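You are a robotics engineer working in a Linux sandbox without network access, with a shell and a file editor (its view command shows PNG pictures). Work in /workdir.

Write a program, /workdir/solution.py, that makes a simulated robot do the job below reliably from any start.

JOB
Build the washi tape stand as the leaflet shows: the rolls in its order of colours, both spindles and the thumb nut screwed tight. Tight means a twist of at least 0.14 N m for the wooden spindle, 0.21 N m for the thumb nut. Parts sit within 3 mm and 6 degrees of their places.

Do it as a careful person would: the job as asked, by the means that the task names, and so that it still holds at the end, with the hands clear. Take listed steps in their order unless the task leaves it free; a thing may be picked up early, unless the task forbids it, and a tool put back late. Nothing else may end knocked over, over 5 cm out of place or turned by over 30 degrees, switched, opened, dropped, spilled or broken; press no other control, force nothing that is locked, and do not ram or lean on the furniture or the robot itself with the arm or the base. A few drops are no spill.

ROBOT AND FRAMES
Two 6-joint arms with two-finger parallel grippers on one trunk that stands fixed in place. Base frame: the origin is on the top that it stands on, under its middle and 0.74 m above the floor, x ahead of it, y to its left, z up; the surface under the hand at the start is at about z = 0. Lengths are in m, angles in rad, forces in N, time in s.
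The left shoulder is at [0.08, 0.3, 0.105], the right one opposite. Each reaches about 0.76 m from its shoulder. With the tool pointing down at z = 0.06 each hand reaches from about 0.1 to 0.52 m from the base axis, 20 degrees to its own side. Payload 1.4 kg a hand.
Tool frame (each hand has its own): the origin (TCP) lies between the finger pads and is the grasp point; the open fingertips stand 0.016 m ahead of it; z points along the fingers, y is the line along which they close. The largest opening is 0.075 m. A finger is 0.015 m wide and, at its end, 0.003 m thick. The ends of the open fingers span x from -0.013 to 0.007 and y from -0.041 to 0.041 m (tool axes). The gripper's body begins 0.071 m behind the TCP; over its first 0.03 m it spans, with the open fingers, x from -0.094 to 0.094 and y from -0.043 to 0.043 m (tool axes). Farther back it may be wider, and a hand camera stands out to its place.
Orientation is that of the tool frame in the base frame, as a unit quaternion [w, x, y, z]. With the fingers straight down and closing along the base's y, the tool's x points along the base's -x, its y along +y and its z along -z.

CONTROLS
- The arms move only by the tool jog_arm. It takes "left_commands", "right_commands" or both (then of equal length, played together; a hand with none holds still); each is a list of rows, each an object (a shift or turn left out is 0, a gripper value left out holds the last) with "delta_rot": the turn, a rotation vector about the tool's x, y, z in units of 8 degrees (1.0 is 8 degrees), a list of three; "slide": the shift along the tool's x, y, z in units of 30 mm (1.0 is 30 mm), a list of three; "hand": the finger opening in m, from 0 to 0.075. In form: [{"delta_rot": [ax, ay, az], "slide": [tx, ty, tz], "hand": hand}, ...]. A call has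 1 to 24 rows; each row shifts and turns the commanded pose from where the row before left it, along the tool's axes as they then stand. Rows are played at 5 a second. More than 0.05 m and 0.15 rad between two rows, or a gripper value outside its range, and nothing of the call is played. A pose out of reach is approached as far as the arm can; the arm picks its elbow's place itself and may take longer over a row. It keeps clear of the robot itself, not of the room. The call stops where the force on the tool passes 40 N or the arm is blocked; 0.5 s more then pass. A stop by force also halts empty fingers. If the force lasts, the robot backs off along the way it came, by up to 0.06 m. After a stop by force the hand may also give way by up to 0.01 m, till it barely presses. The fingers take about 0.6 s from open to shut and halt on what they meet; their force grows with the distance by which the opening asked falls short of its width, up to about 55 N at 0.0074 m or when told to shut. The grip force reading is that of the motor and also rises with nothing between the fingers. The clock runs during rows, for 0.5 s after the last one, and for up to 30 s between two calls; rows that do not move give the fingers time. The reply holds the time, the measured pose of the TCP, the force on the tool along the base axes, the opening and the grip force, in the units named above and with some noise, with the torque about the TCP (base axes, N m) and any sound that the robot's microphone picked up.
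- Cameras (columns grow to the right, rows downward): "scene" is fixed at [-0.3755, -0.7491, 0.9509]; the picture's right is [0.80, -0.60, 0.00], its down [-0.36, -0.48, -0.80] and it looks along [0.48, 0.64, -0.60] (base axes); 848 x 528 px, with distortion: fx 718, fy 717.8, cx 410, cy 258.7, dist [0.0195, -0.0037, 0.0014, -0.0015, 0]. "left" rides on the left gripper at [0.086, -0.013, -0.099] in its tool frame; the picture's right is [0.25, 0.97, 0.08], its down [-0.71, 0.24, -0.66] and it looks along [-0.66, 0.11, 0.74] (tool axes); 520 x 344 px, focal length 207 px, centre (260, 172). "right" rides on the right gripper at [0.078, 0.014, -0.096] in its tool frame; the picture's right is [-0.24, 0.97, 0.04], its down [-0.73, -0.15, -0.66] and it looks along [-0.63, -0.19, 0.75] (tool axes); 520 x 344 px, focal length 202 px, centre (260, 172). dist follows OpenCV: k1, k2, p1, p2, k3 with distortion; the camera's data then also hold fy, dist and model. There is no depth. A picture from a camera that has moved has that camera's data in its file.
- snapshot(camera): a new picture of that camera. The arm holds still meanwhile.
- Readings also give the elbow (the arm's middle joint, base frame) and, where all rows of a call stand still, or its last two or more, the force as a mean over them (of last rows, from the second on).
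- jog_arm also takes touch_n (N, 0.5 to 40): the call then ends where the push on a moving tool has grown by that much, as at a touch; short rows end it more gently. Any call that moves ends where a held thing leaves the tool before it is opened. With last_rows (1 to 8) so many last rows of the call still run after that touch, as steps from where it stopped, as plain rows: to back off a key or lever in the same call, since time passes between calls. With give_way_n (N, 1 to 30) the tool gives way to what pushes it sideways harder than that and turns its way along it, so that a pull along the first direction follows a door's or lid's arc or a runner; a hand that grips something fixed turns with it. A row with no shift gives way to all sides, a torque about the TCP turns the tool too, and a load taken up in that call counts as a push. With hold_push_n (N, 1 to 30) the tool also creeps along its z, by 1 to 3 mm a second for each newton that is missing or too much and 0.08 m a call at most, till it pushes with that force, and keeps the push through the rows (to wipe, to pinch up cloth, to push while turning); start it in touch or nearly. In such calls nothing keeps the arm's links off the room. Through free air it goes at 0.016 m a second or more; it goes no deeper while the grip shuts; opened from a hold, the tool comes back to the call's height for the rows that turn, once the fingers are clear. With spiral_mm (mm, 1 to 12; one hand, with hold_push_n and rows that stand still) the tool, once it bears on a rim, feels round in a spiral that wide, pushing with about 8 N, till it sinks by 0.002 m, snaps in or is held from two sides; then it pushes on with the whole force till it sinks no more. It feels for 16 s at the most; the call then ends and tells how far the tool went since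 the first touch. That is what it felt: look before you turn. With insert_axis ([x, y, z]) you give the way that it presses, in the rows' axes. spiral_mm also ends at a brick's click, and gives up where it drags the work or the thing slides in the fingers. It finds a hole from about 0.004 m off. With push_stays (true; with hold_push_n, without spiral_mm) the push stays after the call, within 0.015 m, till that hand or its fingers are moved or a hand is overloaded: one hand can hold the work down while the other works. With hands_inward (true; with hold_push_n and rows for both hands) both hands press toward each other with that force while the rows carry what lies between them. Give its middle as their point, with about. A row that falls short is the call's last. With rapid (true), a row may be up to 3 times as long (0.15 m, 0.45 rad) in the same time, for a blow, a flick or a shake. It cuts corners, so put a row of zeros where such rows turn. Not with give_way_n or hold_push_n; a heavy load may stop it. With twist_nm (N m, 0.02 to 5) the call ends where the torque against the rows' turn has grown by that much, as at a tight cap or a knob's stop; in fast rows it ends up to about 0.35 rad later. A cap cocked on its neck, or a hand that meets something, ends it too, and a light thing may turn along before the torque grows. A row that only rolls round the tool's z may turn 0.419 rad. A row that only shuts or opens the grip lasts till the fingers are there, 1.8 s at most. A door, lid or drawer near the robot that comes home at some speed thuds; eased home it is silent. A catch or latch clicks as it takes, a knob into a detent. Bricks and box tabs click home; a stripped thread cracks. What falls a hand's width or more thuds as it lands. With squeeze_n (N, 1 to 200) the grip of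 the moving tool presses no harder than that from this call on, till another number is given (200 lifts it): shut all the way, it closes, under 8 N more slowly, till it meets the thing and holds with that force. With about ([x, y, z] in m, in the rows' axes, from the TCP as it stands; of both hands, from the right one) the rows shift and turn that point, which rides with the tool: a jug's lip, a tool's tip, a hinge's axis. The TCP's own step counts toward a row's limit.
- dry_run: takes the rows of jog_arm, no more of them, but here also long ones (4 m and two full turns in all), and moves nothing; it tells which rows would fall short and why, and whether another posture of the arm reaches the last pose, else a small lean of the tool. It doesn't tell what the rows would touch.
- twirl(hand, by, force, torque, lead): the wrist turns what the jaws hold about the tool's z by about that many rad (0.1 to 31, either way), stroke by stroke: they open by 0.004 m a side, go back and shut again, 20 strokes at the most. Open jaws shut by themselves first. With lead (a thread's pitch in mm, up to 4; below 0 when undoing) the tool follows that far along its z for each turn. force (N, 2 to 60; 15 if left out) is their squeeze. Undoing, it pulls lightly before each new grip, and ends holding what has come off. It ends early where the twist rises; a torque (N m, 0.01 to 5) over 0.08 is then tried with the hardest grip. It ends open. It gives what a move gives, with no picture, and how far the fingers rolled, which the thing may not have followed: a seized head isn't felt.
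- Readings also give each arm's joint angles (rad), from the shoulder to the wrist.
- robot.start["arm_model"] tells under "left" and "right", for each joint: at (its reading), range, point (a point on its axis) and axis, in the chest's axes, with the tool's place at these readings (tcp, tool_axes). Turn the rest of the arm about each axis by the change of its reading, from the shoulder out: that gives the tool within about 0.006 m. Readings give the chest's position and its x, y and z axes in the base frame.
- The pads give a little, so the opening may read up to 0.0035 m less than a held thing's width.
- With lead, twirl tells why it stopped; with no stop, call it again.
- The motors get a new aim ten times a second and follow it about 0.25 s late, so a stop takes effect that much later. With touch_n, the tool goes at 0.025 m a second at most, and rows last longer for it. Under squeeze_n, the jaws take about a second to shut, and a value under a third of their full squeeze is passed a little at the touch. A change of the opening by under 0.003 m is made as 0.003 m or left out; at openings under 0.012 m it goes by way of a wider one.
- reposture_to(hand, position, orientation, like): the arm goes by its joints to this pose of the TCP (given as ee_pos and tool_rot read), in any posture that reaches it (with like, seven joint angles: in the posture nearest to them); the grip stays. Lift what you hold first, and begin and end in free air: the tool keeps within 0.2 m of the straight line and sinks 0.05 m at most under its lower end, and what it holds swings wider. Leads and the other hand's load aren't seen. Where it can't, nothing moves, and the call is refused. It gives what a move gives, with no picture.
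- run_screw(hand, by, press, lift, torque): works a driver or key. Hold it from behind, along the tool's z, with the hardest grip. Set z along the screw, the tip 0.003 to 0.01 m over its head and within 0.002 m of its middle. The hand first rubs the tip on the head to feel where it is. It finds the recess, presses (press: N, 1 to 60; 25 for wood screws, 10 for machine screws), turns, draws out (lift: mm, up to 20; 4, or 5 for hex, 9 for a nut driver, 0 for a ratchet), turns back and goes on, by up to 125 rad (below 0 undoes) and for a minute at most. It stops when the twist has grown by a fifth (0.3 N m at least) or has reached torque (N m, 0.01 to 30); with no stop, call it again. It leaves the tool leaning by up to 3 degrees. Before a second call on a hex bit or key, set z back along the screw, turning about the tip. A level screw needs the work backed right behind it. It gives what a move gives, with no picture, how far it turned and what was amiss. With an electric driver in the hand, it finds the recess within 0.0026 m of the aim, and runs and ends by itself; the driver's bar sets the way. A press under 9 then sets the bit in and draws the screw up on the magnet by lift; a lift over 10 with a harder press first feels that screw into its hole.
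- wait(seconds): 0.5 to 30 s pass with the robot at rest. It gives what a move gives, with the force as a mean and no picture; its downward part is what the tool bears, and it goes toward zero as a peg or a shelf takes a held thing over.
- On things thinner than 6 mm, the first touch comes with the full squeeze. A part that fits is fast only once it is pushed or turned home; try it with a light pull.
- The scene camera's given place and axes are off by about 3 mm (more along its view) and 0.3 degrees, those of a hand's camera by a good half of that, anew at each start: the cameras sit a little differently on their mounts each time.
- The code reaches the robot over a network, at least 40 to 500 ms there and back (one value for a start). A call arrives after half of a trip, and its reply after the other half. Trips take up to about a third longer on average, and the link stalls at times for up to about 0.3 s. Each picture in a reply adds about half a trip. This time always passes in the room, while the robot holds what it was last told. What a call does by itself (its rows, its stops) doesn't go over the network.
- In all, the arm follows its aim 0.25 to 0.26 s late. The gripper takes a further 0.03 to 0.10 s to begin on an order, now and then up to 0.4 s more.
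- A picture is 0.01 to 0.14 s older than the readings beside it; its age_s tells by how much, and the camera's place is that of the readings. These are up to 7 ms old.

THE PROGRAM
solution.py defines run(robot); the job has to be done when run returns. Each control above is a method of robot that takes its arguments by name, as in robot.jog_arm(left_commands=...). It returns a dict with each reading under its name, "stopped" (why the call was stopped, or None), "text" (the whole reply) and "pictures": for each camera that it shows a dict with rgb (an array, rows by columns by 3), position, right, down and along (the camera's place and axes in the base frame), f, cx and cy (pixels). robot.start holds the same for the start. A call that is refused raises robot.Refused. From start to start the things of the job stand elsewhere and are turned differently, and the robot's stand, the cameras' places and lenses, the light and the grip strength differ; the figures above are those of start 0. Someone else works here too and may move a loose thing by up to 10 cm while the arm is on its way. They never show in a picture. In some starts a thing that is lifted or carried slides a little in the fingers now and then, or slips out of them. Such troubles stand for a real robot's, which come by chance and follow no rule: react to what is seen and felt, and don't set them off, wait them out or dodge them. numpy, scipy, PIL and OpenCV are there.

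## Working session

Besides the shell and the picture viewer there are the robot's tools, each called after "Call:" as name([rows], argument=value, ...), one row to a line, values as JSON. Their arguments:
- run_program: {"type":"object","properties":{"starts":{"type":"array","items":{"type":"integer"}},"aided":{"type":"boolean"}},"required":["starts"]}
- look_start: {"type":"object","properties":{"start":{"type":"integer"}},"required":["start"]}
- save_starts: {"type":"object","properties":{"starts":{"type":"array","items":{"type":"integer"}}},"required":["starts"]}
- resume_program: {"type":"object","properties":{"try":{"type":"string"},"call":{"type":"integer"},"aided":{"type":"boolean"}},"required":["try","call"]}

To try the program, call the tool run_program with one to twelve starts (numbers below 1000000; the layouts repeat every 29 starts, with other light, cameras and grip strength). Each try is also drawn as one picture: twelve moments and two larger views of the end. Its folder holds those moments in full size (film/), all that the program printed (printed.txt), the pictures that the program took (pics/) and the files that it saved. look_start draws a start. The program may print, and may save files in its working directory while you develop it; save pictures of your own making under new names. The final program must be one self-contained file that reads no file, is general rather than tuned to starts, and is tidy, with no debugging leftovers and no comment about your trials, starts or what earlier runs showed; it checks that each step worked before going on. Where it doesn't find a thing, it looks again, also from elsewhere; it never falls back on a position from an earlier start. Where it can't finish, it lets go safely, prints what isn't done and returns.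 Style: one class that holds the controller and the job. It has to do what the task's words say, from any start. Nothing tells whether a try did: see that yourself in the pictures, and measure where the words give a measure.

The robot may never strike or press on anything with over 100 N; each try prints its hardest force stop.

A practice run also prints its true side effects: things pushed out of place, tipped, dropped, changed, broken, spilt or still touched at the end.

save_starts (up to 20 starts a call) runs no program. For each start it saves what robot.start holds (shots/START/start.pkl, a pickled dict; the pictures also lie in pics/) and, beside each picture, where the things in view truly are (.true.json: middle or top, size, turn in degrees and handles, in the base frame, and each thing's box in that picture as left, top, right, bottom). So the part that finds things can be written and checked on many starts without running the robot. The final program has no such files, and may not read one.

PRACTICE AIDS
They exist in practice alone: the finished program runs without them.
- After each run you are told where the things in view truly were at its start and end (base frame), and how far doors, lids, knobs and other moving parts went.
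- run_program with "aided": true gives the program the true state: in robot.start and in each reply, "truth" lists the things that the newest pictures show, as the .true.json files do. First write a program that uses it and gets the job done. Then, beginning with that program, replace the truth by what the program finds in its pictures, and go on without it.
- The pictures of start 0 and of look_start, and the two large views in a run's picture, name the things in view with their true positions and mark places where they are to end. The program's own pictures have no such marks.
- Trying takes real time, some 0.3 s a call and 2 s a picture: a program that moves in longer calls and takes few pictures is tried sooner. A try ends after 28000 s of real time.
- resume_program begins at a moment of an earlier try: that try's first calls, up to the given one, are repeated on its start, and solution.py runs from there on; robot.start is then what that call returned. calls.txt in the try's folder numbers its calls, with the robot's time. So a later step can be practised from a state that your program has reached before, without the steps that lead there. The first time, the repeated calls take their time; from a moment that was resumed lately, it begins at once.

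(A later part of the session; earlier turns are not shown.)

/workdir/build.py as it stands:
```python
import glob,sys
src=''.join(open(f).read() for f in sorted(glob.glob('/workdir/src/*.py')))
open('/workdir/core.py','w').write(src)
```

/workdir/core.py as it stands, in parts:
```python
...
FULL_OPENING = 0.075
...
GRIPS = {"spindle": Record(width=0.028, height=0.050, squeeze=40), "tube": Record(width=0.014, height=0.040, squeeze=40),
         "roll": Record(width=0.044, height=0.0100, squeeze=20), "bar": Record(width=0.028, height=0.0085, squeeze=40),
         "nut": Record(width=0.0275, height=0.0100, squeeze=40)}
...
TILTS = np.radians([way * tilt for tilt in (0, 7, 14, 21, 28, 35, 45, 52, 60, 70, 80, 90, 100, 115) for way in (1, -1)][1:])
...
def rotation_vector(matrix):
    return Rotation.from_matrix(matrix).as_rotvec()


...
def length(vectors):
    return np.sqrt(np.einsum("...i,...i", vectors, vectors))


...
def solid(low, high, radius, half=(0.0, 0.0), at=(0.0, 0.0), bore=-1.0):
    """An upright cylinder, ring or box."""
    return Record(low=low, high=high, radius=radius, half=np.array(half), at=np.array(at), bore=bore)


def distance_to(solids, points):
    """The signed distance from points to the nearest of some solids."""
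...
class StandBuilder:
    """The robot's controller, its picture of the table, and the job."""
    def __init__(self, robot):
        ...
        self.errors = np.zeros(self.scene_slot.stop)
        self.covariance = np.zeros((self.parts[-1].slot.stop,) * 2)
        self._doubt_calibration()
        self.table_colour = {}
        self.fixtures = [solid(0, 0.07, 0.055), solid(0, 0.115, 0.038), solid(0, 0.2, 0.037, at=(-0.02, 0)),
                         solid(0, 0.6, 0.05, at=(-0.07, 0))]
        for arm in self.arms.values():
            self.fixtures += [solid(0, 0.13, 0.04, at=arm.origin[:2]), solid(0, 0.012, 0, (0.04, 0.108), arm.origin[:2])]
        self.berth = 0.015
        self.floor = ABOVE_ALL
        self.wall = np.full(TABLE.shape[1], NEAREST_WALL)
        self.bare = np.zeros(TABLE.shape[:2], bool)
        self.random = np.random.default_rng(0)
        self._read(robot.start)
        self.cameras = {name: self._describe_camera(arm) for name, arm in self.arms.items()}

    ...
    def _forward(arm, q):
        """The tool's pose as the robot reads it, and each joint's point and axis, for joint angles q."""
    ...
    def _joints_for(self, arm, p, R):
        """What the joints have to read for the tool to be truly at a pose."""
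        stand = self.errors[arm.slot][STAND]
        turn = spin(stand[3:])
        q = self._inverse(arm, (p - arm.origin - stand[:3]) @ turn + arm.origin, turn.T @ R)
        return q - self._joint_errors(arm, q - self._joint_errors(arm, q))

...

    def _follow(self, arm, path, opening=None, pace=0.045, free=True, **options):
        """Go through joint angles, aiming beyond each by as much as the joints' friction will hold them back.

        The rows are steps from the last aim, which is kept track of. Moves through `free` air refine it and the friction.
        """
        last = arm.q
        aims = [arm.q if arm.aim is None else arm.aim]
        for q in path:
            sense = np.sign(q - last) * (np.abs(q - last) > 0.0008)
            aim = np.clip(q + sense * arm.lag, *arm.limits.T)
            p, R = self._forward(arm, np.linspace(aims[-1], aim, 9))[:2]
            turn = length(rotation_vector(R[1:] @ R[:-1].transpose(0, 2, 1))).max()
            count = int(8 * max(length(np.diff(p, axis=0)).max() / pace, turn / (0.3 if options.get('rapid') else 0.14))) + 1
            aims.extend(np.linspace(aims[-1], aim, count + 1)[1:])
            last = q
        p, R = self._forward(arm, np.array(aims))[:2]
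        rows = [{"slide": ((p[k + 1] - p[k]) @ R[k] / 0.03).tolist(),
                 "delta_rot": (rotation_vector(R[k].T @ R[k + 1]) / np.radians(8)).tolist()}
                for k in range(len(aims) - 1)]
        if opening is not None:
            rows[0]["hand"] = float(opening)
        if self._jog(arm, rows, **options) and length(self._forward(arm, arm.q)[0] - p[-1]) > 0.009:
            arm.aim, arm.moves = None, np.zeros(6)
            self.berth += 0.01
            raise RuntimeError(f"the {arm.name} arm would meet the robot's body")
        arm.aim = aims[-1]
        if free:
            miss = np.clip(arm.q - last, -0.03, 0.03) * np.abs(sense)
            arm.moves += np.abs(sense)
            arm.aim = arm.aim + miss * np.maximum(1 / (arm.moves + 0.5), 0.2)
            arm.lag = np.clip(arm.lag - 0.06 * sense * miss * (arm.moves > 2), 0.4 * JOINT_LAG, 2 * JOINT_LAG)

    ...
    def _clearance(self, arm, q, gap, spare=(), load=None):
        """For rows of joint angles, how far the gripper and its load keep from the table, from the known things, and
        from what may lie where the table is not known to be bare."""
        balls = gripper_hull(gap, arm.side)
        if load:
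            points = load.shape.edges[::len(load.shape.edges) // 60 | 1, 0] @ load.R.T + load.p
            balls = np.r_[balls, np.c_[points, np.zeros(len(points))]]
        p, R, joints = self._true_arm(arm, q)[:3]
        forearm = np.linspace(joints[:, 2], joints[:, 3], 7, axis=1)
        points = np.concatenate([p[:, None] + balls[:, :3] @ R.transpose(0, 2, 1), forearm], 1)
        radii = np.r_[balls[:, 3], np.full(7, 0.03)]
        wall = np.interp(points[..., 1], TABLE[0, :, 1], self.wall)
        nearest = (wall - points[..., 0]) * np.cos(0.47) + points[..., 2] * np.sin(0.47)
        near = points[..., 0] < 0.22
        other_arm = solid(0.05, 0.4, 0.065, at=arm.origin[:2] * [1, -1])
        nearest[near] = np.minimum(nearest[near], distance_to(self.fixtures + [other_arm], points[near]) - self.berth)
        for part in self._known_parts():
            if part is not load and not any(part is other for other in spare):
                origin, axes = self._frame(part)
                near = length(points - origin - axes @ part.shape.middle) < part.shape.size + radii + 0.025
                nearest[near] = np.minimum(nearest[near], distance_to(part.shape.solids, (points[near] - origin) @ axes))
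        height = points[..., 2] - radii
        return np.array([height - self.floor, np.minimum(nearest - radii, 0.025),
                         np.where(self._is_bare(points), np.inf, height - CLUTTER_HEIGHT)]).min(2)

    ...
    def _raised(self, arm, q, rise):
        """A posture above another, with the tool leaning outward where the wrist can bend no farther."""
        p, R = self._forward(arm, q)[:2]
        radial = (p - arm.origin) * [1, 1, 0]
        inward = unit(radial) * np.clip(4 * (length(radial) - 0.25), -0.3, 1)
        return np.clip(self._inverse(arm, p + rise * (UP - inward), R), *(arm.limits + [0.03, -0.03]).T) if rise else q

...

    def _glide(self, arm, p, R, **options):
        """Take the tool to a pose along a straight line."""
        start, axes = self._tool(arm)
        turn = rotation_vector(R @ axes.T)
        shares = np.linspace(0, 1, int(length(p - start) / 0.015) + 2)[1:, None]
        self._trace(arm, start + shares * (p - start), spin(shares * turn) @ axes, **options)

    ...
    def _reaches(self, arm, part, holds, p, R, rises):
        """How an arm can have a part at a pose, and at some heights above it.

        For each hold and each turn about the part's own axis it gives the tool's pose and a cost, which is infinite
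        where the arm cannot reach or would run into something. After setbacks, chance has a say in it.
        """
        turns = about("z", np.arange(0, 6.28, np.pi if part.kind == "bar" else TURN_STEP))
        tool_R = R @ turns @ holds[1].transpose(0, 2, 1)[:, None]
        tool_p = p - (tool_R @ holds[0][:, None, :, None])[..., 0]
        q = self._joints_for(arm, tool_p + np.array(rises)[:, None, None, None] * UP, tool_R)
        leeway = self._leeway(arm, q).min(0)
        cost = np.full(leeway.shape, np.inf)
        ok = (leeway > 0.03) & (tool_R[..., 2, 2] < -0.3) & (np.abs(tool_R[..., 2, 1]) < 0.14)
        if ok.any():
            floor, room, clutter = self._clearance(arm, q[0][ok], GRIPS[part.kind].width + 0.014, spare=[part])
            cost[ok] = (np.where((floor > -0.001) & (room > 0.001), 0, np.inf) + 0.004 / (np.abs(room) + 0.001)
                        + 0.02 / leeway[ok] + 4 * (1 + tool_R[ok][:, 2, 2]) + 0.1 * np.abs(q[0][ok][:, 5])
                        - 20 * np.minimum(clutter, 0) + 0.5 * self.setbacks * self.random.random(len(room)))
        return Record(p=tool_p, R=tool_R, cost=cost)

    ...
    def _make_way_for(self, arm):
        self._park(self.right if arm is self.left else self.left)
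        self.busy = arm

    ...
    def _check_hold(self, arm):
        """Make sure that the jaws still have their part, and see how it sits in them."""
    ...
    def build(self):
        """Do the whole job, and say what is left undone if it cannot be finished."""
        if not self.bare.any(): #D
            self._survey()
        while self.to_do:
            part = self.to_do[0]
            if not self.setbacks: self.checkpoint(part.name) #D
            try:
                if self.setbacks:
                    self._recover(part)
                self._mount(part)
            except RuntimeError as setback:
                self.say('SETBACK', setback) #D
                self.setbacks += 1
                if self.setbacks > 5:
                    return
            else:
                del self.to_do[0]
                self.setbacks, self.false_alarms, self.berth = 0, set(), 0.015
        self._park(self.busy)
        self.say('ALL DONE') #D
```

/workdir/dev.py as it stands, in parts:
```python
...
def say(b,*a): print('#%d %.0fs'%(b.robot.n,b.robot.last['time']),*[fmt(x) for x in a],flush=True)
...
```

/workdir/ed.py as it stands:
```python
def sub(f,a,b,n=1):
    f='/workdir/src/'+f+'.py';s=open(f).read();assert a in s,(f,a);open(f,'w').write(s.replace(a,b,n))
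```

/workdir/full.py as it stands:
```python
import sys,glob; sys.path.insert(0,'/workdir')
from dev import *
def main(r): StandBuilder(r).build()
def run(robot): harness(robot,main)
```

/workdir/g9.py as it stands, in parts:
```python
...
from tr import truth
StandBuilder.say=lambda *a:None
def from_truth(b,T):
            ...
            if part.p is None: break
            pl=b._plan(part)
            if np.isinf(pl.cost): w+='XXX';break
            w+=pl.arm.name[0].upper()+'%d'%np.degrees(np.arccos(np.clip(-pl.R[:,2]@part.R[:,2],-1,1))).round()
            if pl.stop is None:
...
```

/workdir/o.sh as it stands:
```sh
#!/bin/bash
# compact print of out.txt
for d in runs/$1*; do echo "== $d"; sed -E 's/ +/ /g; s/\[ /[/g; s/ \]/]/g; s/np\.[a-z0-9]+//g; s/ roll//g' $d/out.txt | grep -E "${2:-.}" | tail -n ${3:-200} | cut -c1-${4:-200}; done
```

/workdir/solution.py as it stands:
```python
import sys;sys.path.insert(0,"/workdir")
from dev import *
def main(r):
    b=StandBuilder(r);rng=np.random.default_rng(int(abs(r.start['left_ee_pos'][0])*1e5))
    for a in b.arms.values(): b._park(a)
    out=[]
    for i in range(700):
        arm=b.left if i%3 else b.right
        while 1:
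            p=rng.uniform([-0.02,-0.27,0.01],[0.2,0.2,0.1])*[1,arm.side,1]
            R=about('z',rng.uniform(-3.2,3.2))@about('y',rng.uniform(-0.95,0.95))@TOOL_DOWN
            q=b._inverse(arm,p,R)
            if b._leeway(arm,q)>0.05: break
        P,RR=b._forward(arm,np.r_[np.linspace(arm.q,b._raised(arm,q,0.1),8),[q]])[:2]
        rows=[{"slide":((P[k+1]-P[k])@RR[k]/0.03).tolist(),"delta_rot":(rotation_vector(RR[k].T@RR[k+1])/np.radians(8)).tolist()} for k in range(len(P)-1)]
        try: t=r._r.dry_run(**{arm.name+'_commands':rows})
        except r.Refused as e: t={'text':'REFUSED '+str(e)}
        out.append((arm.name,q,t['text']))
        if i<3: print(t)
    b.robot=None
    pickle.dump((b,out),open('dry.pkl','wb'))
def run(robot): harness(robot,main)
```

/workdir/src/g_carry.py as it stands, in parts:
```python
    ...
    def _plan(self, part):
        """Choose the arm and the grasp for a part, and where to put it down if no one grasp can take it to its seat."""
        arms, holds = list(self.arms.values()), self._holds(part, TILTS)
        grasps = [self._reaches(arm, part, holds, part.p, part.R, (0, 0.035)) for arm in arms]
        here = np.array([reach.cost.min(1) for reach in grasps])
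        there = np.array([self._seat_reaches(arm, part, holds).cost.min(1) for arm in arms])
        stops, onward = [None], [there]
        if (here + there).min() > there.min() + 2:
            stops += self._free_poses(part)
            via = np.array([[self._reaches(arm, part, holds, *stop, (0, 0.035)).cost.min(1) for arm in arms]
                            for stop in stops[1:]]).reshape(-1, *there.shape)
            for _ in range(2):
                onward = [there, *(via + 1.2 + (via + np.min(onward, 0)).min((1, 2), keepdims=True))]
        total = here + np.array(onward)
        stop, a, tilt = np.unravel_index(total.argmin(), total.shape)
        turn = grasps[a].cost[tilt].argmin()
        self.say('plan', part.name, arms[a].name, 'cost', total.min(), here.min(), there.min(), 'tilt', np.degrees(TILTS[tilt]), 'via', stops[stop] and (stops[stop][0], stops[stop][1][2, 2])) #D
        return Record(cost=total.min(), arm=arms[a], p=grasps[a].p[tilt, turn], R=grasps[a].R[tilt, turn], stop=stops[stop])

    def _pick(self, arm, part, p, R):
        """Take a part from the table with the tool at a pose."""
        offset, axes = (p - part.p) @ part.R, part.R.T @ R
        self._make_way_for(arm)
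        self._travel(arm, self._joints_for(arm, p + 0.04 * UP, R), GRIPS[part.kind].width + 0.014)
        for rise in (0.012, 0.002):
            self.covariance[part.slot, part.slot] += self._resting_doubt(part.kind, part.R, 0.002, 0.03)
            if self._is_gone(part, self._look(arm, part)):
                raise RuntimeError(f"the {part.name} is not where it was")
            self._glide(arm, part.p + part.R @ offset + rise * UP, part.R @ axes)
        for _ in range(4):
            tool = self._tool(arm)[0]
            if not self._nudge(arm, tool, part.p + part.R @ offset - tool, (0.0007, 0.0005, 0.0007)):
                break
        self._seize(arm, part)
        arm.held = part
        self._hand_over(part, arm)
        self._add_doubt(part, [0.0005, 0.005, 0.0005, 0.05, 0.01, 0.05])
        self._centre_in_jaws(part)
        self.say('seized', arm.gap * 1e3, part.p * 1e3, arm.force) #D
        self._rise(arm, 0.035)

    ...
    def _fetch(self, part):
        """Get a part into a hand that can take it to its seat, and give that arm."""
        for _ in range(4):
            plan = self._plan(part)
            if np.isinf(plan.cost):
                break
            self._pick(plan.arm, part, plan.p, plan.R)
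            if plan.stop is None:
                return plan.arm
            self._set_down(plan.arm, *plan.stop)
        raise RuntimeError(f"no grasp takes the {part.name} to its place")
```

```bash
cd /workdir && export OMP_NUM_THREADS=1 OPENBLAS_NUM_THREADS=1; python3 - <<'EOF'
from ed import sub
sub('b_ctrl','''        self.berth = 0.015
''','')
sub('b_ctrl','''            self.berth += 0.01
''','')
sub('h_mount','self.setbacks, self.false_alarms, self.berth = 0, set(), 0.015','self.setbacks, self.false_alarms = 0, set()')
sub('b_ctrl','''        p, R = self._forward(arm, np.array(aims))[:2]
        rows = [{"slide": ((p[k + 1] - p[k]) @ R[k] / 0.03).tolist(),
                 "delta_rot": (rotation_vector(R[k].T @ R[k + 1]) / np.radians(8)).tolist()}
                for k in range(len(aims) - 1)]
''','''        rows = self._rows(arm, aims)
''')
sub('b_ctrl','length(self._forward(arm, arm.q)[0] - p[-1]) > 0.009:','length(np.subtract(*self._forward(arm, np.array([arm.q, last]))[0])) > 0.005:')
sub('b_ctrl','''    def _follow(''','''    def _rows(self, arm, postures):
        p, R = self._forward(arm, np.array(postures))[:2]
        return [{"slide": ((p[k + 1] - p[k]) @ R[k] / 0.03).tolist(),
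                 "delta_rot": (rotation_vector(R[k].T @ R[k + 1]) / np.radians(8)).tolist()} for k in range(len(p) - 1)]

    def _follow(''')
sub('e_move','''        near = points[..., 0] < 0.22
        other_arm = solid(0.05, 0.4, 0.065, at=arm.origin[:2] * [1, -1])
        nearest[near] = np.minimum(nearest[near], distance_to(self.fixtures + [other_arm], points[near]) - self.berth)
''','''        near, body = points[..., 0] < 0.22, np.full(nearest.shape, np.inf)
        body[near] = distance_to([*self.fixtures, solid(0.05, 0.4, 0.065, at=arm.origin[:2] * [1, -1])], points[near])
''')
sub('e_move','''np.minimum(nearest - radii, 0.025),
''','''np.minimum(nearest - radii, 0.025), body - radii,
''')
sub('e_move','''how far the gripper and its load keep from the table, from the known things, and
        from what may lie''','''how far the hand and its load keep from the table, from the known things, from the
        robot's body, and from what may lie''')
sub('e_move','''            floor, room, clutter = ''','''            floor, room, body, clutter = ''')
sub('e_move','''(floor > -0.001) & (room > 0.001), 0, np.inf) + 0.004 / (np.abs(room) + 0.001)
''','''(floor > -0.001) & (room > 0.001) & (body > 0), 0, np.inf)
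                        + 0.004 / (np.abs(room) + 0.001) + 50 * np.maximum(0.03 - body, 0)
''')
sub('e_move','''    def _glide(''','''    def _admits(self, arm, p, R):
        """Whether the robot lets its tool go to a pose that may be near its own body."""
        q = self._joints_for(arm, p, R)
        if self._clearance(arm, q[None], FULL_OPENING)[2, 0] > 0.05:
            return True
        self._make_way_for(arm)
        rows = self._rows(arm, [*np.linspace(arm.q, self._raised(arm, q, 0.07), 8), q])
        return "last pose" not in self.robot.dry_run(**{f"{arm.name}_commands": rows})["text"]

    def _glide(''')
sub('g_carry','''        total = here + np.array(onward)
        stop, a, tilt = np.unravel_index(total.argmin(), total.shape)
        turn = grasps[a].cost[tilt].argmin()
''','''        total = np.array([reach.cost for reach in grasps]) + np.min(onward, 0)[..., None]
        for best in np.argsort(total, None)[:min(np.isfinite(total).sum(), 60)]:
            a, tilt, turn = np.unravel_index(best, total.shape)
            stop = stops[np.array(onward)[:, a, tilt].argmin()]
''')
s=open('/workdir/src/g_carry.py').read()
a=s.index("        self.say('plan'");b=s.index('    def _pick')
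s=s[:a]+'''            self.say('plan', part.name, arms[a].name, 'cost', total[a, tilt, turn], here.min(), there.min(), 'tilt', np.degrees(TILTS[tilt]), 'via', stop and (stop[0], stop[1][2, 2])) #D
            if self._admits(arms[a], grasps[a].p[tilt, turn], grasps[a].R[tilt, turn]):
                return Record(arm=arms[a], p=grasps[a].p[tilt, turn], R=grasps[a].R[tilt, turn], stop=stop)
        raise RuntimeError(f"no grasp takes the {part.name} to its place")

'''+s[b:]
s=s.replace('''            if np.isinf(plan.cost):
                break
''','')
s=s[:s.rindex('        raise RuntimeError(f"no grasp')]+'        raise RuntimeError(f"the {part.name} gets no nearer to its place")\n'
open('/workdir/src/g_carry.py','w').write(s)
s=open('/workdir/g9.py').read()
s=s.replace('''            pl=b._plan(part)
            if np.isinf(pl.cost): w+='XXX';break
''','''            try: pl=b._plan(part)
            except RuntimeError: w+='XXX';break
            c=b._clearance(pl.arm,b._joints_for(pl.arm,pl.p,pl.R)[None],GRIPS[part.kind].width+.014,spare=[part])[:,0]*1e3
            if c[2]<25 or c[1]<5: w+='(%d,%d)'%(c[1],min(c[2],99))
''').replace('StandBuilder.say=lambda *a:None','StandBuilder.say=lambda *a:None;StandBuilder._admits=lambda *a:True')
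open('/workdir/g9.py','w').write(s)
EOF
python3 build.py; (python3 g9.py 'range(0,29,2)' > tmp/a.txt 2>&1 & python3 g9.py 'range(1,29,2)' > tmp/b.txt 2>&1; wait); sort -n tmp/a.txt tmp/b.txt | grep -E 'XXX|\(|Error'
```

```text
1 lef:R45L7s180 rig:L90R45L0s105 gre:(25,11)L0 thu:L0s239
2 lef:L45L7s149 rig:R45L0s135 tea:(25,23)L21 thu:(25,18)L7s224
3 lef:R60L21s165 rig:(2,99)R60L7s194 thu:L0s239
4 lef:(25,6)L60L0s135 rig:L52L0s165 red:(3,27)L0 ora:(4,99)L14 thu:L0s224
5 lef:L45L0s165 rig:(25,16)R100R45L7s180 ora:L21 pin:R21 thu:L0s239
6 lef:R90R45L0s105 rig:R60L14s180 tea:(20,20)L0 pur:(25,20)L7 thu:L0s239
7 lef:L60L0s149 rig:R90L45L0s180 red:L21 yel:(22,22)L0 pin:L28 thu:L0s239
8 lef:L90R52L0s149 rig:L90L45L7s149 gre:L21 kee:(25,11)L0 thu:L7s239
9 lef:(3,46)L60L0s105 rig:(25,1)R60L7s180 gre:L21 thu:L0s239
10 lef:L60L0s105 rig:(22,18)L60L0s180 ora:R21 gre:R21 thu:L0s239
13 lef:(3,99)L100R45L0s180 rig:L100R45L21s165 thu:(25,22)L0s224
14 lef:L90R45L21s149 rig:L60L0s180 tea:R14L7 pur:L21 gre:(25,11)L0 thu:L7s239
15 lef:R60L0s180 rig:L52L0s119 tea:L28 blu:(25,14)L21 thu:L0s239
17 lef:L60L0s135 rig:(3,99)L52L7s165 thu:L0s239
18 lef:L60L0s165 rig:L115R45L14s180 ora:L21 gre:(25,8)L0 thu:R0L14s194
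19 lef:R90R52L0s119 rig:R52L0s180 ora:(25,14)L0 pin:L21 thu:L0s224
20 lef:(25,12)L60L0s180 rig:L100R52R0s165 kee:(25,9)L0 thu:L0s239
21 lef:(2,99)R60R0s119 rig:L90R52L0s180 thu:R7s239
23 lef:L90R45L0s194 rig:L60R0s165 pin:(25,19)R7 thu:L0s224
24 lef:L90R45L0s149 rig:L45L7s165 pin:L21 thu:(25,10)L7s239
26 lef:L60L0s165 rig:R52L7s180 pur:(25,21)L7 thu:L0s239
```

```bash
cd /workdir && cp full.py solution.py
```

```text
(no output)
```

Call:
run_program(starts=[120,125,138,135,133,131,124,136], aided=true)

```text
start 120: the program ran to its end; ended at 113 s after 59 calls; force stops 0; side effects: washi spindle1 is still touched; picture: runs/019_start120/film.png
truly, at the start (base frame, m): iron stand base middle [0.347, 0.172, 0.049], turned -94.0 degrees; brass tube middle [0.218, 0.248, 0.031], turned -50.0 degrees; red dotty washi roll middle [0.166, 0.341, 0.006], turned 44.0 degrees; orange dotty washi roll middle [0.468, 0.283, 0.006], turned 30.0 degrees; yellow dotty washi roll middle [0.427, 0.11, 0.006], turned 102.0 degrees; green dotty washi roll middle [0.436, 0.201, 0.006], turned -41.0 degrees; teal dotty washi roll middle [0.224, 0.362, 0.006], turned 131.0 degrees; blue dotty washi roll middle [0.255, 0.008, 0.006], turned 159.0 degrees; purple dotty washi roll middle [0.306, -0.057, 0.006], turned -53.0 degrees; keeper bar middle [0.345, 0.379, 0.004], turned -171.0 degrees; wooden spindle middle [0.144, 0.23, 0.013], turned -158.0 degrees; wooden spindle middle [0.198, 0.111, 0.013], turned 101.0 degrees; thumb nut middle [0.153, 0.03, 0.006], turned 22.0 degrees; starry backing board middle [0.366, -0.355, 0.014], turned -97.0 degrees; brass press cap middle [0.334, -0.24, 0.005], turned 100.0 degrees; brass press cap middle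 [0.377, -0.2, 0.005], turned 53.0 degrees
truly, at the end (base frame, m): iron stand base middle [0.347, 0.172, 0.049], turned -94.0 degrees; brass tube middle [0.218, 0.248, 0.031], turned -50.0 degrees; red dotty washi roll middle [0.166, 0.341, 0.006], turned 44.0 degrees; orange dotty washi roll middle [0.468, 0.283, 0.006], turned 30.0 degrees; yellow dotty washi roll middle [0.427, 0.11, 0.006], turned 102.0 degrees; green dotty washi roll middle [0.436, 0.201, 0.006], turned -41.0 degrees; teal dotty washi roll middle [0.224, 0.362, 0.006], turned 131.0 degrees; blue dotty washi roll middle [0.255, 0.008, 0.006], turned 159.0 degrees; purple dotty washi roll middle [0.306, -0.057, 0.006], turned -53.0 degrees; keeper bar middle [0.345, 0.379, 0.004], turned -171.0 degrees; wooden spindle middle [0.144, 0.23, 0.013], turned -158.0 degrees; wooden spindle middle [0.35, 0.219, 0.067], turned -34.0 degrees; thumb nut middle [0.153, 0.03, 0.006], turned 22.0 degrees; thick spacer frame middle [0.163, -0.537, 0.018], turned -97.0 degrees; clear pane middle [0.252, -0.548, 0.014], turned -97.0 degrees; washi stand leaflet middle [0.605, 0.114, 0.131], turned -95.0 degrees
self._put_on(part)
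    ~~~~~~~~~~~~^^^^^^
  File "/workdir/core.py", line 1512, in _put_on
    if not self._line_up(arm, reach.R[best], offset):
           ~~~~~~~~~~~~~^^^^^^^^^^^^^^^^^^^^^^^^^^^^
  File "/workdir/core.py", line 1435, in _line_up
    self._check_hold(arm, 0.0005)
    ~~~~~~~~~~~~~~~~^^^^^^^^^^^^^
TypeError: StandBuilder._check_hold() takes 2 positional arguments but 3 were given

start 125: the program ran to its end; ended at 125 s after 63 calls; force stops 0; side effects: washi spindle1 is still touched; picture: runs/019_start125/film.png
truly, at the start (base frame, m): iron stand base middle [0.393, 0.187, 0.043], turned -66.0 degrees; brass tube middle [0.246, 0.088, 0.025], turned -102.0 degrees; red dotty washi roll middle [0.456, 0.012, 0.0], turned 22.0 degrees; orange dotty washi roll middle [0.194, 0.207, 0.0], turned 148.0 degrees; yellow dotty washi roll middle [0.368, 0.021, 0.0], turned 172.0 degrees; green dotty washi roll middle [0.419, -0.103, 0.0], turned -175.0 degrees; teal dotty washi roll middle [0.302, 0.361, 0.0], turned -67.0 degrees; blue dotty washi roll middle [0.166, 0.314, 0.0], turned 92.0 degrees; purple dotty washi roll middle [0.488, 0.349, 0.0], turned 37.0 degrees; pink dotty washi roll middle [0.196, 0.459, 0.0], turned -144.0 degrees; keeper bar middle [0.447, 0.416, -0.003], turned 169.0 degrees; wooden spindle middle [0.157, 0.397, 0.006], turned -36.0 degrees; wooden spindle middle [0.089, 0.089, 0.006], turned -82.0 degrees; thumb nut middle [0.28, 0.179, -0.001], turned 160.0 degrees; starry backing board middle [0.4, -0.335, 0.008], turned -95.0 degrees; plaque back middle [0.291, -0.325, 0.02], turned -95.0 degrees
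truly, at the end (base frame, m): iron stand base middle [0.393, 0.187, 0.043], turned -66.0 degrees; red dotty washi roll middle [0.456, 0.012, 0.0], turned 22.0 degrees; orange dotty washi roll middle [0.194, 0.207, 0.0], turned 148.0 degrees; yellow dotty washi roll middle [0.368, 0.021, 0.0], turned 172.0 degrees; green dotty washi roll middle [0.419, -0.103, 0.0], turned -175.0 degrees; teal dotty washi roll middle [0.302, 0.361, 0.0], turned -67.0 degrees; blue dotty washi roll middle [0.166, 0.314, 0.0], turned 92.0 degrees; purple dotty washi roll middle [0.488, 0.349, 0.0], turned 37.0 degrees; pink dotty washi roll middle [0.196, 0.459, 0.0], turned -144.0 degrees; keeper bar middle [0.447, 0.416, -0.003], turned 169.0 degrees; wooden spindle middle [0.157, 0.397, 0.006], turned -36.0 degrees; wooden spindle middle [0.371, 0.23, 0.06], turned 145.0 degrees; thumb nut middle [0.28, 0.179, -0.001], turned 160.0 degrees; thick spacer frame middle [0.204, -0.524, 0.011], turned -95.0 degrees; washi stand leaflet middle [0.638, 0.177, 0.125], turned -95.0 degrees; clear pane middle [0.294, -0.531, 0.008], turned -95.0 degrees
self._put_on(part)
    ~~~~~~~~~~~~^^^^^^
  File "/workdir/core.py", line 1512, in _put_on
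    if not self._line_up(arm, reach.R[best], offset):
           ~~~~~~~~~~~~~^^^^^^^^^^^^^^^^^^^^^^^^^^^^
  File "/workdir/core.py", line 1435, in _line_up
    self._check_hold(arm, 0.0005)
    ~~~~~~~~~~~~~~~~^^^^^^^^^^^^^
TypeError: StandBuilder._check_hold() takes 2 positional arguments but 3 were given

start 138: the program ran to its end; ended at 147 s after 80 calls; force stops 0; side effects: washi spindle1 is still touched; picture: runs/019_start138/film.png
truly, at the start (base frame, m): iron stand base middle [0.435, 0.019, 0.042], turned 177.0 degrees; brass tube middle [0.303, -0.009, 0.024], turned -123.0 degrees; red dotty washi roll middle [0.339, 0.284, -0.001], turned 145.0 degrees; orange dotty washi roll middle [0.42, 0.29, -0.001], turned -26.0 degrees; yellow dotty washi roll middle [0.457, 0.189, -0.001], turned -13.0 degrees; green dotty washi roll middle [0.247, 0.318, -0.001], turned -4.0 degrees; teal dotty washi roll middle [0.572, -0.128, -0.001], turned 167.0 degrees; blue dotty washi roll middle [0.242, -0.094, -0.001], turned -80.0 degrees; purple dotty washi roll middle [0.25, 0.196, -0.001], turned 22.0 degrees; pink dotty washi roll middle [0.379, -0.074, -0.001], turned -31.0 degrees; keeper bar middle [0.195, 0.253, -0.004], turned -1.0 degrees; wooden spindle middle [0.255, 0.068, 0.005], turned 47.0 degrees; wooden spindle middle [0.485, -0.069, 0.005], turned 1.0 degrees; thumb nut middle [0.344, 0.123, -0.002], turned 168.0 degrees; brass press cap middle [0.372, -0.311, -0.002], turned 147.0 degrees; brass press cap middle [0.442, -0.288, -0.002], turned 92.0 degrees
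truly, at the end (base frame, m): iron stand base middle [0.435, 0.019, 0.042], turned 177.0 degrees; brass tube middle [0.303, -0.009, 0.024], turned -123.0 degrees; red dotty washi roll middle [0.339, 0.284, -0.001], turned 145.0 degrees; orange dotty washi roll middle [0.42, 0.29, -0.001], turned -26.0 degrees; yellow dotty washi roll middle [0.457, 0.189, -0.001], turned -13.0 degrees; teal dotty washi roll middle [0.572, -0.128, -0.001], turned 167.0 degrees; blue dotty washi roll middle [0.242, -0.094, -0.001], turned -80.0 degrees; purple dotty washi roll middle [0.25, 0.196, -0.001], turned 22.0 degrees; pink dotty washi roll middle [0.379, -0.074, -0.001], turned -31.0 degrees; keeper bar middle [0.195, 0.253, -0.004], turned -1.0 degrees; wooden spindle middle [0.255, 0.068, 0.005], turned 47.0 degrees; wooden spindle middle [0.482, 0.012, 0.061], turned 135.0 degrees; thumb nut middle [0.344, 0.123, -0.002], turned 168.0 degrees; washi stand leaflet middle [0.632, 0.127, 0.124], turned -87.0 degrees; brass press cap middle [0.419, -0.174, -0.002], turned 127.0 degrees; brass press cap middle [0.362, -0.21, -0.002], turned 71.0 degrees
self._put_on(part)
    ~~~~~~~~~~~~^^^^^^
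  File "/workdir/core.py", line 1512, in _put_on
    if not self._line_up(arm, reach.R[best], offset):
           ~~~~~~~~~~~~~^^^^^^^^^^^^^^^^^^^^^^^^^^^^
  File "/workdir/core.py", line 1435, in _line_up
    self._check_hold(arm, 0.0005)
    ~~~~~~~~~~~~~~~~^^^^^^^^^^^^^
TypeError: StandBuilder._check_hold() takes 2 positional arguments but 3 were given

start 135: the program ran to its end; ended at 127 s after 62 calls; force stops 0; side effects: washi spindle1 is still touched; picture: runs/019_start135/film.png
truly, at the start (base frame, m): iron stand base middle [0.306, 0.095, 0.048], turned -93.0 degrees; brass tube middle [0.154, 0.041, 0.029], turned -103.0 degrees; red dotty washi roll middle [0.349, -0.077, 0.004], turned 13.0 degrees; orange dotty washi roll middle [0.127, 0.228, 0.004], turned 66.0 degrees; yellow dotty washi roll middle [0.211, -0.153, 0.004], turned -103.0 degrees; green dotty washi roll middle [0.266, -0.084, 0.004], turned 180.0 degrees; teal dotty washi roll middle [0.204, 0.255, 0.004], turned 65.0 degrees; blue dotty washi roll middle [0.214, 0.178, 0.004], turned -10.0 degrees; purple dotty washi roll middle [0.206, 0.098, 0.004], turned -100.0 degrees; pink dotty washi roll middle [0.412, 0.179, 0.004], turned -21.0 degrees; keeper bar middle [0.334, 0.309, 0.002], turned -34.0 degrees; wooden spindle middle [0.445, -0.183, 0.011], turned 43.0 degrees; wooden spindle middle [0.398, 0.123, 0.011], turned 168.0 degrees; thumb nut middle [0.156, -0.059, 0.004], turned -114.0 degrees; brass press cap middle [0.367, -0.297, 0.003], turned 124.0 degrees; starry backing board middle [0.386, -0.433, 0.012], turned -92.0 degrees
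truly, at the end (base frame, m): iron stand base middle [0.306, 0.095, 0.048], turned -93.0 degrees; brass tube middle [0.154, 0.041, 0.029], turned -103.0 degrees; red dotty washi roll middle [0.349, -0.077, 0.004], turned 13.0 degrees; orange dotty washi roll middle [0.127, 0.228, 0.004], turned 66.0 degrees; green dotty washi roll middle [0.266, -0.084, 0.004], turned 180.0 degrees; teal dotty washi roll middle [0.204, 0.255, 0.004], turned 65.0 degrees; blue dotty washi roll middle [0.214, 0.178, 0.004], turned -10.0 degrees; purple dotty washi roll middle [0.206, 0.098, 0.004], turned -100.0 degrees; pink dotty washi roll middle [0.412, 0.179, 0.004], turned -21.0 degrees; keeper bar middle [0.334, 0.309, 0.002], turned -34.0 degrees; wooden spindle middle [0.445, -0.183, 0.011], turned 43.0 degrees; wooden spindle middle [0.307, 0.144, 0.063], turned -79.0 degrees; washi stand leaflet middle [0.557, 0.155, 0.129], turned -96.0 degrees; plaque back middle [0.276, -0.43, 0.025], turned -92.0 degrees; thick spacer frame middle [0.2, -0.633, 0.016], turned -92.0 degrees; clear pane middle [0.29, -0.636, 0.012], turned -92.0 degrees
self._put_on(part)
    ~~~~~~~~~~~~^^^^^^
  File "/workdir/core.py", line 1512, in _put_on
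    if not self._line_up(arm, reach.R[best], offset):
           ~~~~~~~~~~~~~^^^^^^^^^^^^^^^^^^^^^^^^^^^^
  File "/workdir/core.py", line 1435, in _line_up
    self._check_hold(arm, 0.0005)
    ~~~~~~~~~~~~~~~~^^^^^^^^^^^^^
TypeError: StandBuilder._check_hold() takes 2 positional arguments but 3 were given

start 133: the program ran to its end; ended at 165 s after 84 calls; force stops 0; side effects: washi spindle0 is still touched; picture: runs/019_start133/film.png
truly, at the start (base frame, m): iron stand base middle [0.31, 0.231, 0.044], turned -78.0 degrees; brass tube middle [0.141, 0.147, 0.026], turned -77.0 degrees; red dotty washi roll middle [0.305, 0.097, 0.001], turned -132.0 degrees; orange dotty washi roll middle [0.267, 0.017, 0.001], turned 122.0 degrees; yellow dotty washi roll middle [0.346, 0.021, 0.001], turned 42.0 degrees; green dotty washi roll middle [0.294, 0.389, 0.001], turned 121.0 degrees; blue dotty washi roll middle [0.302, 0.473, 0.001], turned -174.0 degrees; purple dotty washi roll middle [0.416, 0.458, 0.001], turned -65.0 degrees; pink dotty washi roll middle [0.411, -0.039, 0.001], turned -41.0 degrees; keeper bar middle [0.209, 0.305, -0.002], turned 73.0 degrees; wooden spindle middle [0.404, 0.341, 0.007], turned 176.0 degrees; wooden spindle middle [0.404, 0.276, 0.007], turned -176.0 degrees; thumb nut middle [0.418, 0.155, 0.0], turned -149.0 degrees; starry backing board middle [0.425, -0.298, 0.009], turned -91.0 degrees; plaque back middle [0.3, -0.302, 0.021], turned -88.0 degrees; washi stand leaflet middle [0.581, 0.24, 0.126], turned -88.0 degrees
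truly, at the end (base frame, m): iron stand base middle [0.31, 0.231, 0.044], turned -78.0 degrees; brass tube middle [0.141, 0.147, 0.026], turned -77.0 degrees; yellow dotty washi roll middle [0.346, 0.021, 0.001], turned 42.0 degrees; green dotty washi roll middle [0.294, 0.389, 0.001], turned 121.0 degrees; teal dotty washi roll middle [0.137, 0.453, 0.001], turned -175.0 degrees; blue dotty washi roll middle [0.302, 0.473, 0.001], turned -174.0 degrees; purple dotty washi roll middle [0.416, 0.458, 0.001], turned -65.0 degrees; pink dotty washi roll middle [0.411, -0.039, 0.001], turned -41.0 degrees; keeper bar middle [0.209, 0.305, -0.002], turned 73.0 degrees; wooden spindle middle [0.301, 0.279, 0.061], turned -122.0 degrees; wooden spindle middle [0.404, 0.276, 0.007], turned -176.0 degrees; thick spacer frame middle [0.239, -0.51, 0.012], turned -88.0 degrees; washi stand leaflet middle [0.581, 0.24, 0.126], turned -88.0 degrees; clear pane middle [0.329, -0.506, 0.009], turned -88.0 degrees; plaque back middle [0.3, -0.302, 0.021], turned -88.0 degrees; teal front frame middle [0.419, -0.502, 0.009], turned -88.0 degrees
self._put_on(part)
    ~~~~~~~~~~~~^^^^^^
  File "/workdir/core.py", line 1512, in _put_on
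    if not self._line_up(arm, reach.R[best], offset):
           ~~~~~~~~~~~~~^^^^^^^^^^^^^^^^^^^^^^^^^^^^
  File "/workdir/core.py", line 1435, in _line_up
    self._check_hold(arm, 0.0005)
    ~~~~~~~~~~~~~~~~^^^^^^^^^^^^^
TypeError: StandBuilder._check_hold() takes 2 positional arguments but 3 were given

start 131: the program ran to its end; ended at 274 s after 131 calls; force stops 0; side effects: washi spindle0 is still touched; picture: runs/019_start131/film.png
truly, at the start (base frame, m): iron stand base middle [0.352, 0.358, 0.05], turned -112.0 degrees; brass tube middle [0.26, 0.29, 0.031], turned -90.0 degrees; red dotty washi roll middle [0.301, 0.19, 0.006], turned 158.0 degrees; orange dotty washi roll middle [0.428, 0.215, 0.006], turned -7.0 degrees; yellow dotty washi roll middle [0.422, 0.463, 0.006], turned -164.0 degrees; green dotty washi roll middle [0.197, 0.299, 0.006], turned 68.0 degrees; teal dotty washi roll middle [0.54, 0.586, 0.006], turned -78.0 degrees; purple dotty washi roll middle [0.446, 0.551, 0.006], turned 155.0 degrees; pink dotty washi roll middle [0.393, 0.095, 0.006], turned 164.0 degrees; keeper bar middle [0.37, 0.598, 0.004], turned -97.0 degrees; wooden spindle middle [0.454, 0.078, 0.013], turned -86.0 degrees; wooden spindle middle [0.451, 0.329, 0.013], turned -141.0 degrees; thumb nut middle [0.215, 0.163, 0.006], turned 41.0 degrees; teal front frame middle [0.425, -0.406, 0.015], turned -91.0 degrees; starry backing board middle [0.418, -0.173, 0.012], turned -93.0 degrees; clear pane middle [0.335, -0.405, 0.014], turned -91.0 degrees
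truly, at the end (base frame, m): iron stand base middle [0.352, 0.358, 0.05], turned -112.0 degrees; brass tube middle [0.26, 0.29, 0.031], turned -90.0 degrees; red dotty washi roll middle [0.301, 0.19, 0.006], turned 158.0 degrees; orange dotty washi roll middle [0.428, 0.215, 0.006], turned -7.0 degrees; yellow dotty washi roll middle [0.422, 0.463, 0.006], turned -164.0 degrees; green dotty washi roll middle [0.197, 0.299, 0.006], turned 68.0 degrees; teal dotty washi roll middle [0.54, 0.586, 0.006], turned -78.0 degrees; blue dotty washi roll middle [0.101, 0.419, 0.006], turned -43.0 degrees; purple dotty washi roll middle [0.446, 0.551, 0.006], turned 155.0 degrees; pink dotty washi roll middle [0.391, 0.095, 0.006], turned 165.0 degrees; keeper bar middle [0.37, 0.598, 0.004], turned -97.0 degrees; wooden spindle middle [0.369, 0.402, 0.066], turned 64.0 degrees; wooden spindle middle [0.451, 0.329, 0.013], turned -141.0 degrees; thumb nut middle [0.215, 0.163, 0.006], turned 41.0 degrees; washi stand leaflet middle [0.625, 0.274, 0.131], turned -91.0 degrees; clear pane middle [0.335, -0.405, 0.014], turned -91.0 degrees
self._put_on(part)
    ~~~~~~~~~~~~^^^^^^
  File "/workdir/core.py", line 1512, in _put_on
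    if not self._line_up(arm, reach.R[best], offset):
           ~~~~~~~~~~~~~^^^^^^^^^^^^^^^^^^^^^^^^^^^^
  File "/workdir/core.py", line 1435, in _line_up
    self._check_hold(arm, 0.0005)
    ~~~~~~~~~~~~~~~~^^^^^^^^^^^^^
TypeError: StandBuilder._check_hold() takes 2 positional arguments but 3 were given

start 124: the program ran to its end; ended at 189 s after 80 calls; force stops 0; side effects: washi spindle0 is still touched; picture: runs/019_start124/film.png
truly, at the start (base frame, m): iron stand base middle [0.33, 0.302, 0.045], turned -80.0 degrees; brass tube middle [0.241, 0.16, 0.026], turned -116.0 degrees; red dotty washi roll middle [0.325, 0.02, 0.002], turned 93.0 degrees; orange dotty washi roll middle [0.118, 0.511, 0.002], turned -73.0 degrees; yellow dotty washi roll middle [0.337, 0.536, 0.002], turned 77.0 degrees; green dotty washi roll middle [0.11, -0.01, 0.002], turned 49.0 degrees; teal dotty washi roll middle [0.311, 0.484, 0.002], turned 54.0 degrees; blue dotty washi roll middle [0.423, 0.344, 0.002], turned 10.0 degrees; purple dotty washi roll middle [0.421, 0.061, 0.002], turned -132.0 degrees; pink dotty washi roll middle [0.206, 0.126, 0.002], turned 142.0 degrees; keeper bar middle [0.141, 0.371, -0.001], turned 86.0 degrees; wooden spindle middle [0.336, 0.149, 0.008], turned 21.0 degrees; wooden spindle middle [0.449, 0.243, 0.008], turned -85.0 degrees; thumb nut middle [0.181, 0.201, 0.001], turned -179.0 degrees; starry backing board middle [0.381, -0.246, 0.01], turned -94.0 degrees; shaker plaque leaflet middle [0.571, -0.3, 0.127], turned -94.0 degrees
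truly, at the end (base frame, m): iron stand base middle [0.33, 0.302, 0.045], turned -80.0 degrees; brass tube middle [0.241, 0.16, 0.026], turned -116.0 degrees; red dotty washi roll middle [0.325, 0.02, 0.002], turned 93.0 degrees; orange dotty washi roll middle [0.118, 0.511, 0.002], turned -73.0 degrees; yellow dotty washi roll middle [0.337, 0.536, 0.002], turned 77.0 degrees; green dotty washi roll middle [0.11, -0.01, 0.002], turned 49.0 degrees; teal dotty washi roll middle [0.311, 0.484, 0.002], turned 54.0 degrees; blue dotty washi roll middle [0.423, 0.344, 0.002], turned 10.0 degrees; purple dotty washi roll middle [0.421, 0.061, 0.002], turned -132.0 degrees; pink dotty washi roll middle [0.206, 0.126, 0.002], turned 142.0 degrees; keeper bar middle [0.141, 0.371, -0.001], turned 86.0 degrees; wooden spindle middle [0.319, 0.348, 0.059], turned 149.0 degrees; wooden spindle middle [0.449, 0.243, 0.008], turned -85.0 degrees; thumb nut middle [0.181, 0.201, 0.001], turned -179.0 degrees; thick spacer frame middle [0.186, -0.437, 0.013], turned -94.0 degrees; clear pane middle [0.276, -0.444, 0.01], turned -94.0 degrees
self._put_on(part)
    ~~~~~~~~~~~~^^^^^^
  File "/workdir/core.py", line 1512, in _put_on
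    if not self._line_up(arm, reach.R[best], offset):
           ~~~~~~~~~~~~~^^^^^^^^^^^^^^^^^^^^^^^^^^^^
  File "/workdir/core.py", line 1435, in _line_up
    self._check_hold(arm, 0.0005)
    ~~~~~~~~~~~~~~~~^^^^^^^^^^^^^
TypeError: StandBuilder._check_hold() takes 2 positional arguments but 3 were given

start 136: the program ran to its end; ended at 149 s after 70 calls; force stops 0; side effects: washi spindle1 is still touched; picture: runs/019_start136/film.png
truly, at the start (base frame, m): iron stand base middle [0.267, 0.048, 0.043], turned 173.0 degrees; brass tube middle [0.219, -0.024, 0.024], turned -109.0 degrees; red dotty washi roll middle [0.34, 0.34, -0.001], turned -167.0 degrees; orange dotty washi roll middle [0.414, 0.277, -0.001], turned 120.0 degrees; yellow dotty washi roll middle [0.244, -0.104, -0.001], turned 64.0 degrees; green dotty washi roll middle [0.433, 0.116, -0.001], turned -112.0 degrees; teal dotty washi roll middle [0.107, -0.042, -0.001], turned 113.0 degrees; blue dotty washi roll middle [0.407, 0.002, -0.001], turned -53.0 degrees; purple dotty washi roll middle [0.364, -0.131, -0.001], turned -117.0 degrees; pink dotty washi roll middle [0.333, -0.206, -0.001], turned 146.0 degrees; keeper bar middle [0.212, 0.287, -0.003], turned -41.0 degrees; wooden spindle middle [0.333, 0.16, 0.006], turned -94.0 degrees; thumb nut middle [0.371, -0.058, -0.001], turned -102.0 degrees; brass press cap middle [0.397, -0.324, -0.002], turned 144.0 degrees; brass press cap middle [0.408, -0.256, -0.002], turned 90.0 degrees; brass press cap middle [0.349, -0.274, -0.002], turned 99.0 degrees
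truly, at the end (base frame, m): iron stand base middle [0.267, 0.048, 0.043], turned 173.0 degrees; brass tube middle [0.219, -0.024, 0.024], turned -109.0 degrees; red dotty washi roll middle [0.34, 0.34, -0.001], turned -167.0 degrees; orange dotty washi roll middle [0.414, 0.277, -0.001], turned 120.0 degrees; yellow dotty washi roll middle [0.244, -0.104, -0.001], turned 64.0 degrees; green dotty washi roll middle [0.433, 0.116, -0.001], turned -112.0 degrees; teal dotty washi roll middle [0.107, -0.042, -0.001], turned 113.0 degrees; blue dotty washi roll middle [0.407, 0.002, -0.001], turned -53.0 degrees; purple dotty washi roll middle [0.364, -0.131, -0.001], turned -117.0 degrees; pink dotty washi roll middle [0.333, -0.206, -0.001], turned 146.0 degrees; keeper bar middle [0.212, 0.287, -0.003], turned -41.0 degrees; wooden spindle middle [0.179, 0.193, 0.006], turned 164.0 degrees; wooden spindle middle [0.314, 0.042, 0.06], turned 169.0 degrees; thumb nut middle [0.371, -0.058, -0.001], turned -102.0 degrees; plaque back middle [0.289, -0.455, 0.02], turned -91.0 degrees; pink disc charm middle [0.154, -0.337, -0.004], turned -41.0 degrees
self._put_on(part)
    ~~~~~~~~~~~~^^^^^^
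  File "/workdir/core.py", line 1512, in _put_on
    if not self._line_up(arm, reach.R[best], offset):
           ~~~~~~~~~~~~~^^^^^^^^^^^^^^^^^^^^^^^^^^^^
  File "/workdir/core.py", line 1435, in _line_up
    self._check_hold(arm, 0.0005)
    ~~~~~~~~~~~~~~~~^^^^^^^^^^^^^
TypeError: StandBuilder._check_hold() takes 2 positional arguments but 3 were given
```

```bash
cd /workdir && export OMP_NUM_THREADS=1 OPENBLAS_NUM_THREADS=1; python3 - <<'EOF'
from ed import sub
sub('g_carry','def _check_hold(self, arm):','def _check_hold(self, arm, least=0.002):')
sub('g_carry','for slide in (0.002, 0.006, 0.012):','for slide in (least, 0.006, 0.012):')
EOF
cat > build.py <<'EOF'
import glob,sys,ast,inspect,re,builtins,textwrap
src=''.join(open(f).read() for f in sorted(glob.glob('/workdir/src/*.py')))
open('/workdir/core.py','w').write(src)
final=''.join(l for l in src.splitlines(True) if not l.rstrip().endswith('#D'))
open('/workdir/final.py','w').write(final)
ns={};exec(final,ns);C=ns['StandBuilder'];tree=ast.parse(final)
stored={n.attr for n in ast.walk(tree) if isinstance(n,ast.Attribute) and isinstance(n.ctx,ast.Store)}
for n in ast.walk(tree):
    if isinstance(n,ast.Attribute) and isinstance(n.value,ast.Name) and n.value.id=='self' and not hasattr(C,n.attr) and n.attr not in stored: print('no attr',n.attr,n.lineno)
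    if isinstance(n,ast.Call):
        f=None
        if isinstance(n.func,ast.Attribute) and isinstance(n.func.value,ast.Name) and n.func.value.id=='self': f=getattr(C.__new__(C),n.func.attr,None)
        elif isinstance(n.func,ast.Name) and inspect.isfunction(ns.get(n.func.id)): f=ns[n.func.id]
        if f:
            k=sum(2 if isinstance(a,ast.Starred) else 1 for a in n.args)
            try: inspect.signature(f).bind(*range(k),**{w.arg:0 for w in n.keywords if w.arg})
            except TypeError as e: print('call',n.lineno,ast.unparse(n.func),e)
for fn in [n for n in ast.walk(tree) if isinstance(n,ast.FunctionDef) and n.col_offset<=4]:
    bound={n.id for n in ast.walk(fn) if isinstance(n,ast.Name) and not isinstance(n.ctx,ast.Load)}|{n.arg for n in ast.walk(fn) if isinstance(n,ast.arg)}|{n.name for n in ast.walk(fn) if isinstance(n,(ast.FunctionDef,ast.ExceptHandler)) and n is not fn}
    used={n.id for n in ast.walk(fn) if isinstance(n,ast.Name) and isinstance(n.ctx,ast.Load)}
    for x in used-bound-set(ns)-set(dir(builtins)): print('undefined',x,'in',fn.name)
    for x in bound-used-{'_',None}: print('unused',x,'in',fn.name)
for name in [k for k in list(ns)+list(C.__dict__) if not k.startswith('__')]:
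    if len(re.findall(r'\b'+name+r'\b',final))<2 and name!='run': print('unused name',name)
EOF
python3 build.py; ./o.sh 019 'SETBACK|caught|tight|TEXT|plan|find.* 4 ' 20 150
```

```text
== runs/019_start120
#28 44s plan left spindle left cost 7.60 0.23 2.81 tilt 60.00 via ([0.24 0.12 0.00] 1.00)
#46 95s plan left spindle left cost 3.04 0.22 2.82 tilt 0.00 via None
== runs/019_start124
#35 104s plan left spindle left cost 8.90 0.61 2.53 tilt -90.00 via ([0.20 0.06 0.01] 0.00)
#49 128s plan left spindle right cost 6.85 0.23 2.53 tilt 45.00 via ([0.14 0.06 0.00] 1.00)
#65 160s plan left spindle left cost 2.74 0.21 2.53 tilt 0.00 via None
== runs/019_start125
#28 45s plan left spindle right cost 10.08 1.30 3.56 tilt 60.00 via ([0.14 -0.01 0.00] 1.00)
#46 101s plan left spindle left cost 3.77 0.22 3.56 tilt 0.00 via None
== runs/019_start131
#56 131s caught up left spindle [-7.3 -3.0 -0.0] 3.24 0.63 0.83
#56 131s plan left spindle right cost 7.10 0.91 2.17 tilt 45.00 via ([0.14 0.10 0.00] 1.00)
#57 141s tight route -23.81
#61 150s SETBACK the left spindle is not where it was
#71 165s caught up left spindle [-20.7 -3.0 -0.0] -10.02 0.49 0.94
#71 165s find purple 4 0 [445.6 556.5 0.0] [-0.00 -0.00 1.00]
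#81 184s caught up left spindle [-11.7 -0.2 -0.0] 7.70 0.70 0.83
#84 194s caught up left spindle [13.6 0.7 0.0] -9.86 0.58 0.97
#98 214s plan left spindle right cost 7.60 1.44 2.23 tilt 52.00 via ([0.24 0.09 0.00] 1.00)
#115 245s plan left spindle left cost 2.61 0.29 2.30 tilt 0.00 via None
== runs/019_start133
#24 44s caught up orange [-1.0 1.2 -0.0] 0.00 0.70 0.83
#55 121s plan left spindle left cost 7.92 0.66 2.91 tilt 52.00 via ([0.14 0.02 0.00] 1.00)
#70 145s plan left spindle left cost 3.13 0.22 2.89 tilt 0.00 via None
== runs/019_start135
#32 84s plan left spindle left cost 9.03 1.05 3.18 tilt 52.00 via ([0.20 -0.09 0.00] 1.00)
#42 99s caught up yellow [-0.02 0.58 0.01] -0.00 0.00 0.92
#46 104s plan left spindle left cost 3.62 0.22 3.18 tilt 0.00 via None
== runs/019_start136
#33 87s plan left spindle right cost 7.31 0.90 2.16 tilt 60.00 via ([0.16 -0.14 0.00] 1.00)
#53 121s plan left spindle left cost 2.60 0.21 2.16 tilt 0.00 via None
== runs/019_start138
#28 45s plan left spindle right cost 13.23 1.00 5.91 tilt -115.00 via ([0.14 -0.09 0.01] 0.00)
#46 98s plan left spindle left cost 10.46 0.22 5.92 tilt 45.00 via ([0.14 0.07 0.00] 1.00)
#65 128s plan left spindle left cost 6.35 0.21 5.89 tilt -21.00 via NoneTraceback (most recent call last):
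  File "/workdir/build.py", line 6, in <module>
    ns={};exec(final,ns);C=ns['StandBuilder'];tree=ast.parse(final)
          ~~~~^^^^^^^^^^
  File "<string>", line 1616
    self._survey()
IndentationError: unexpected indent
```

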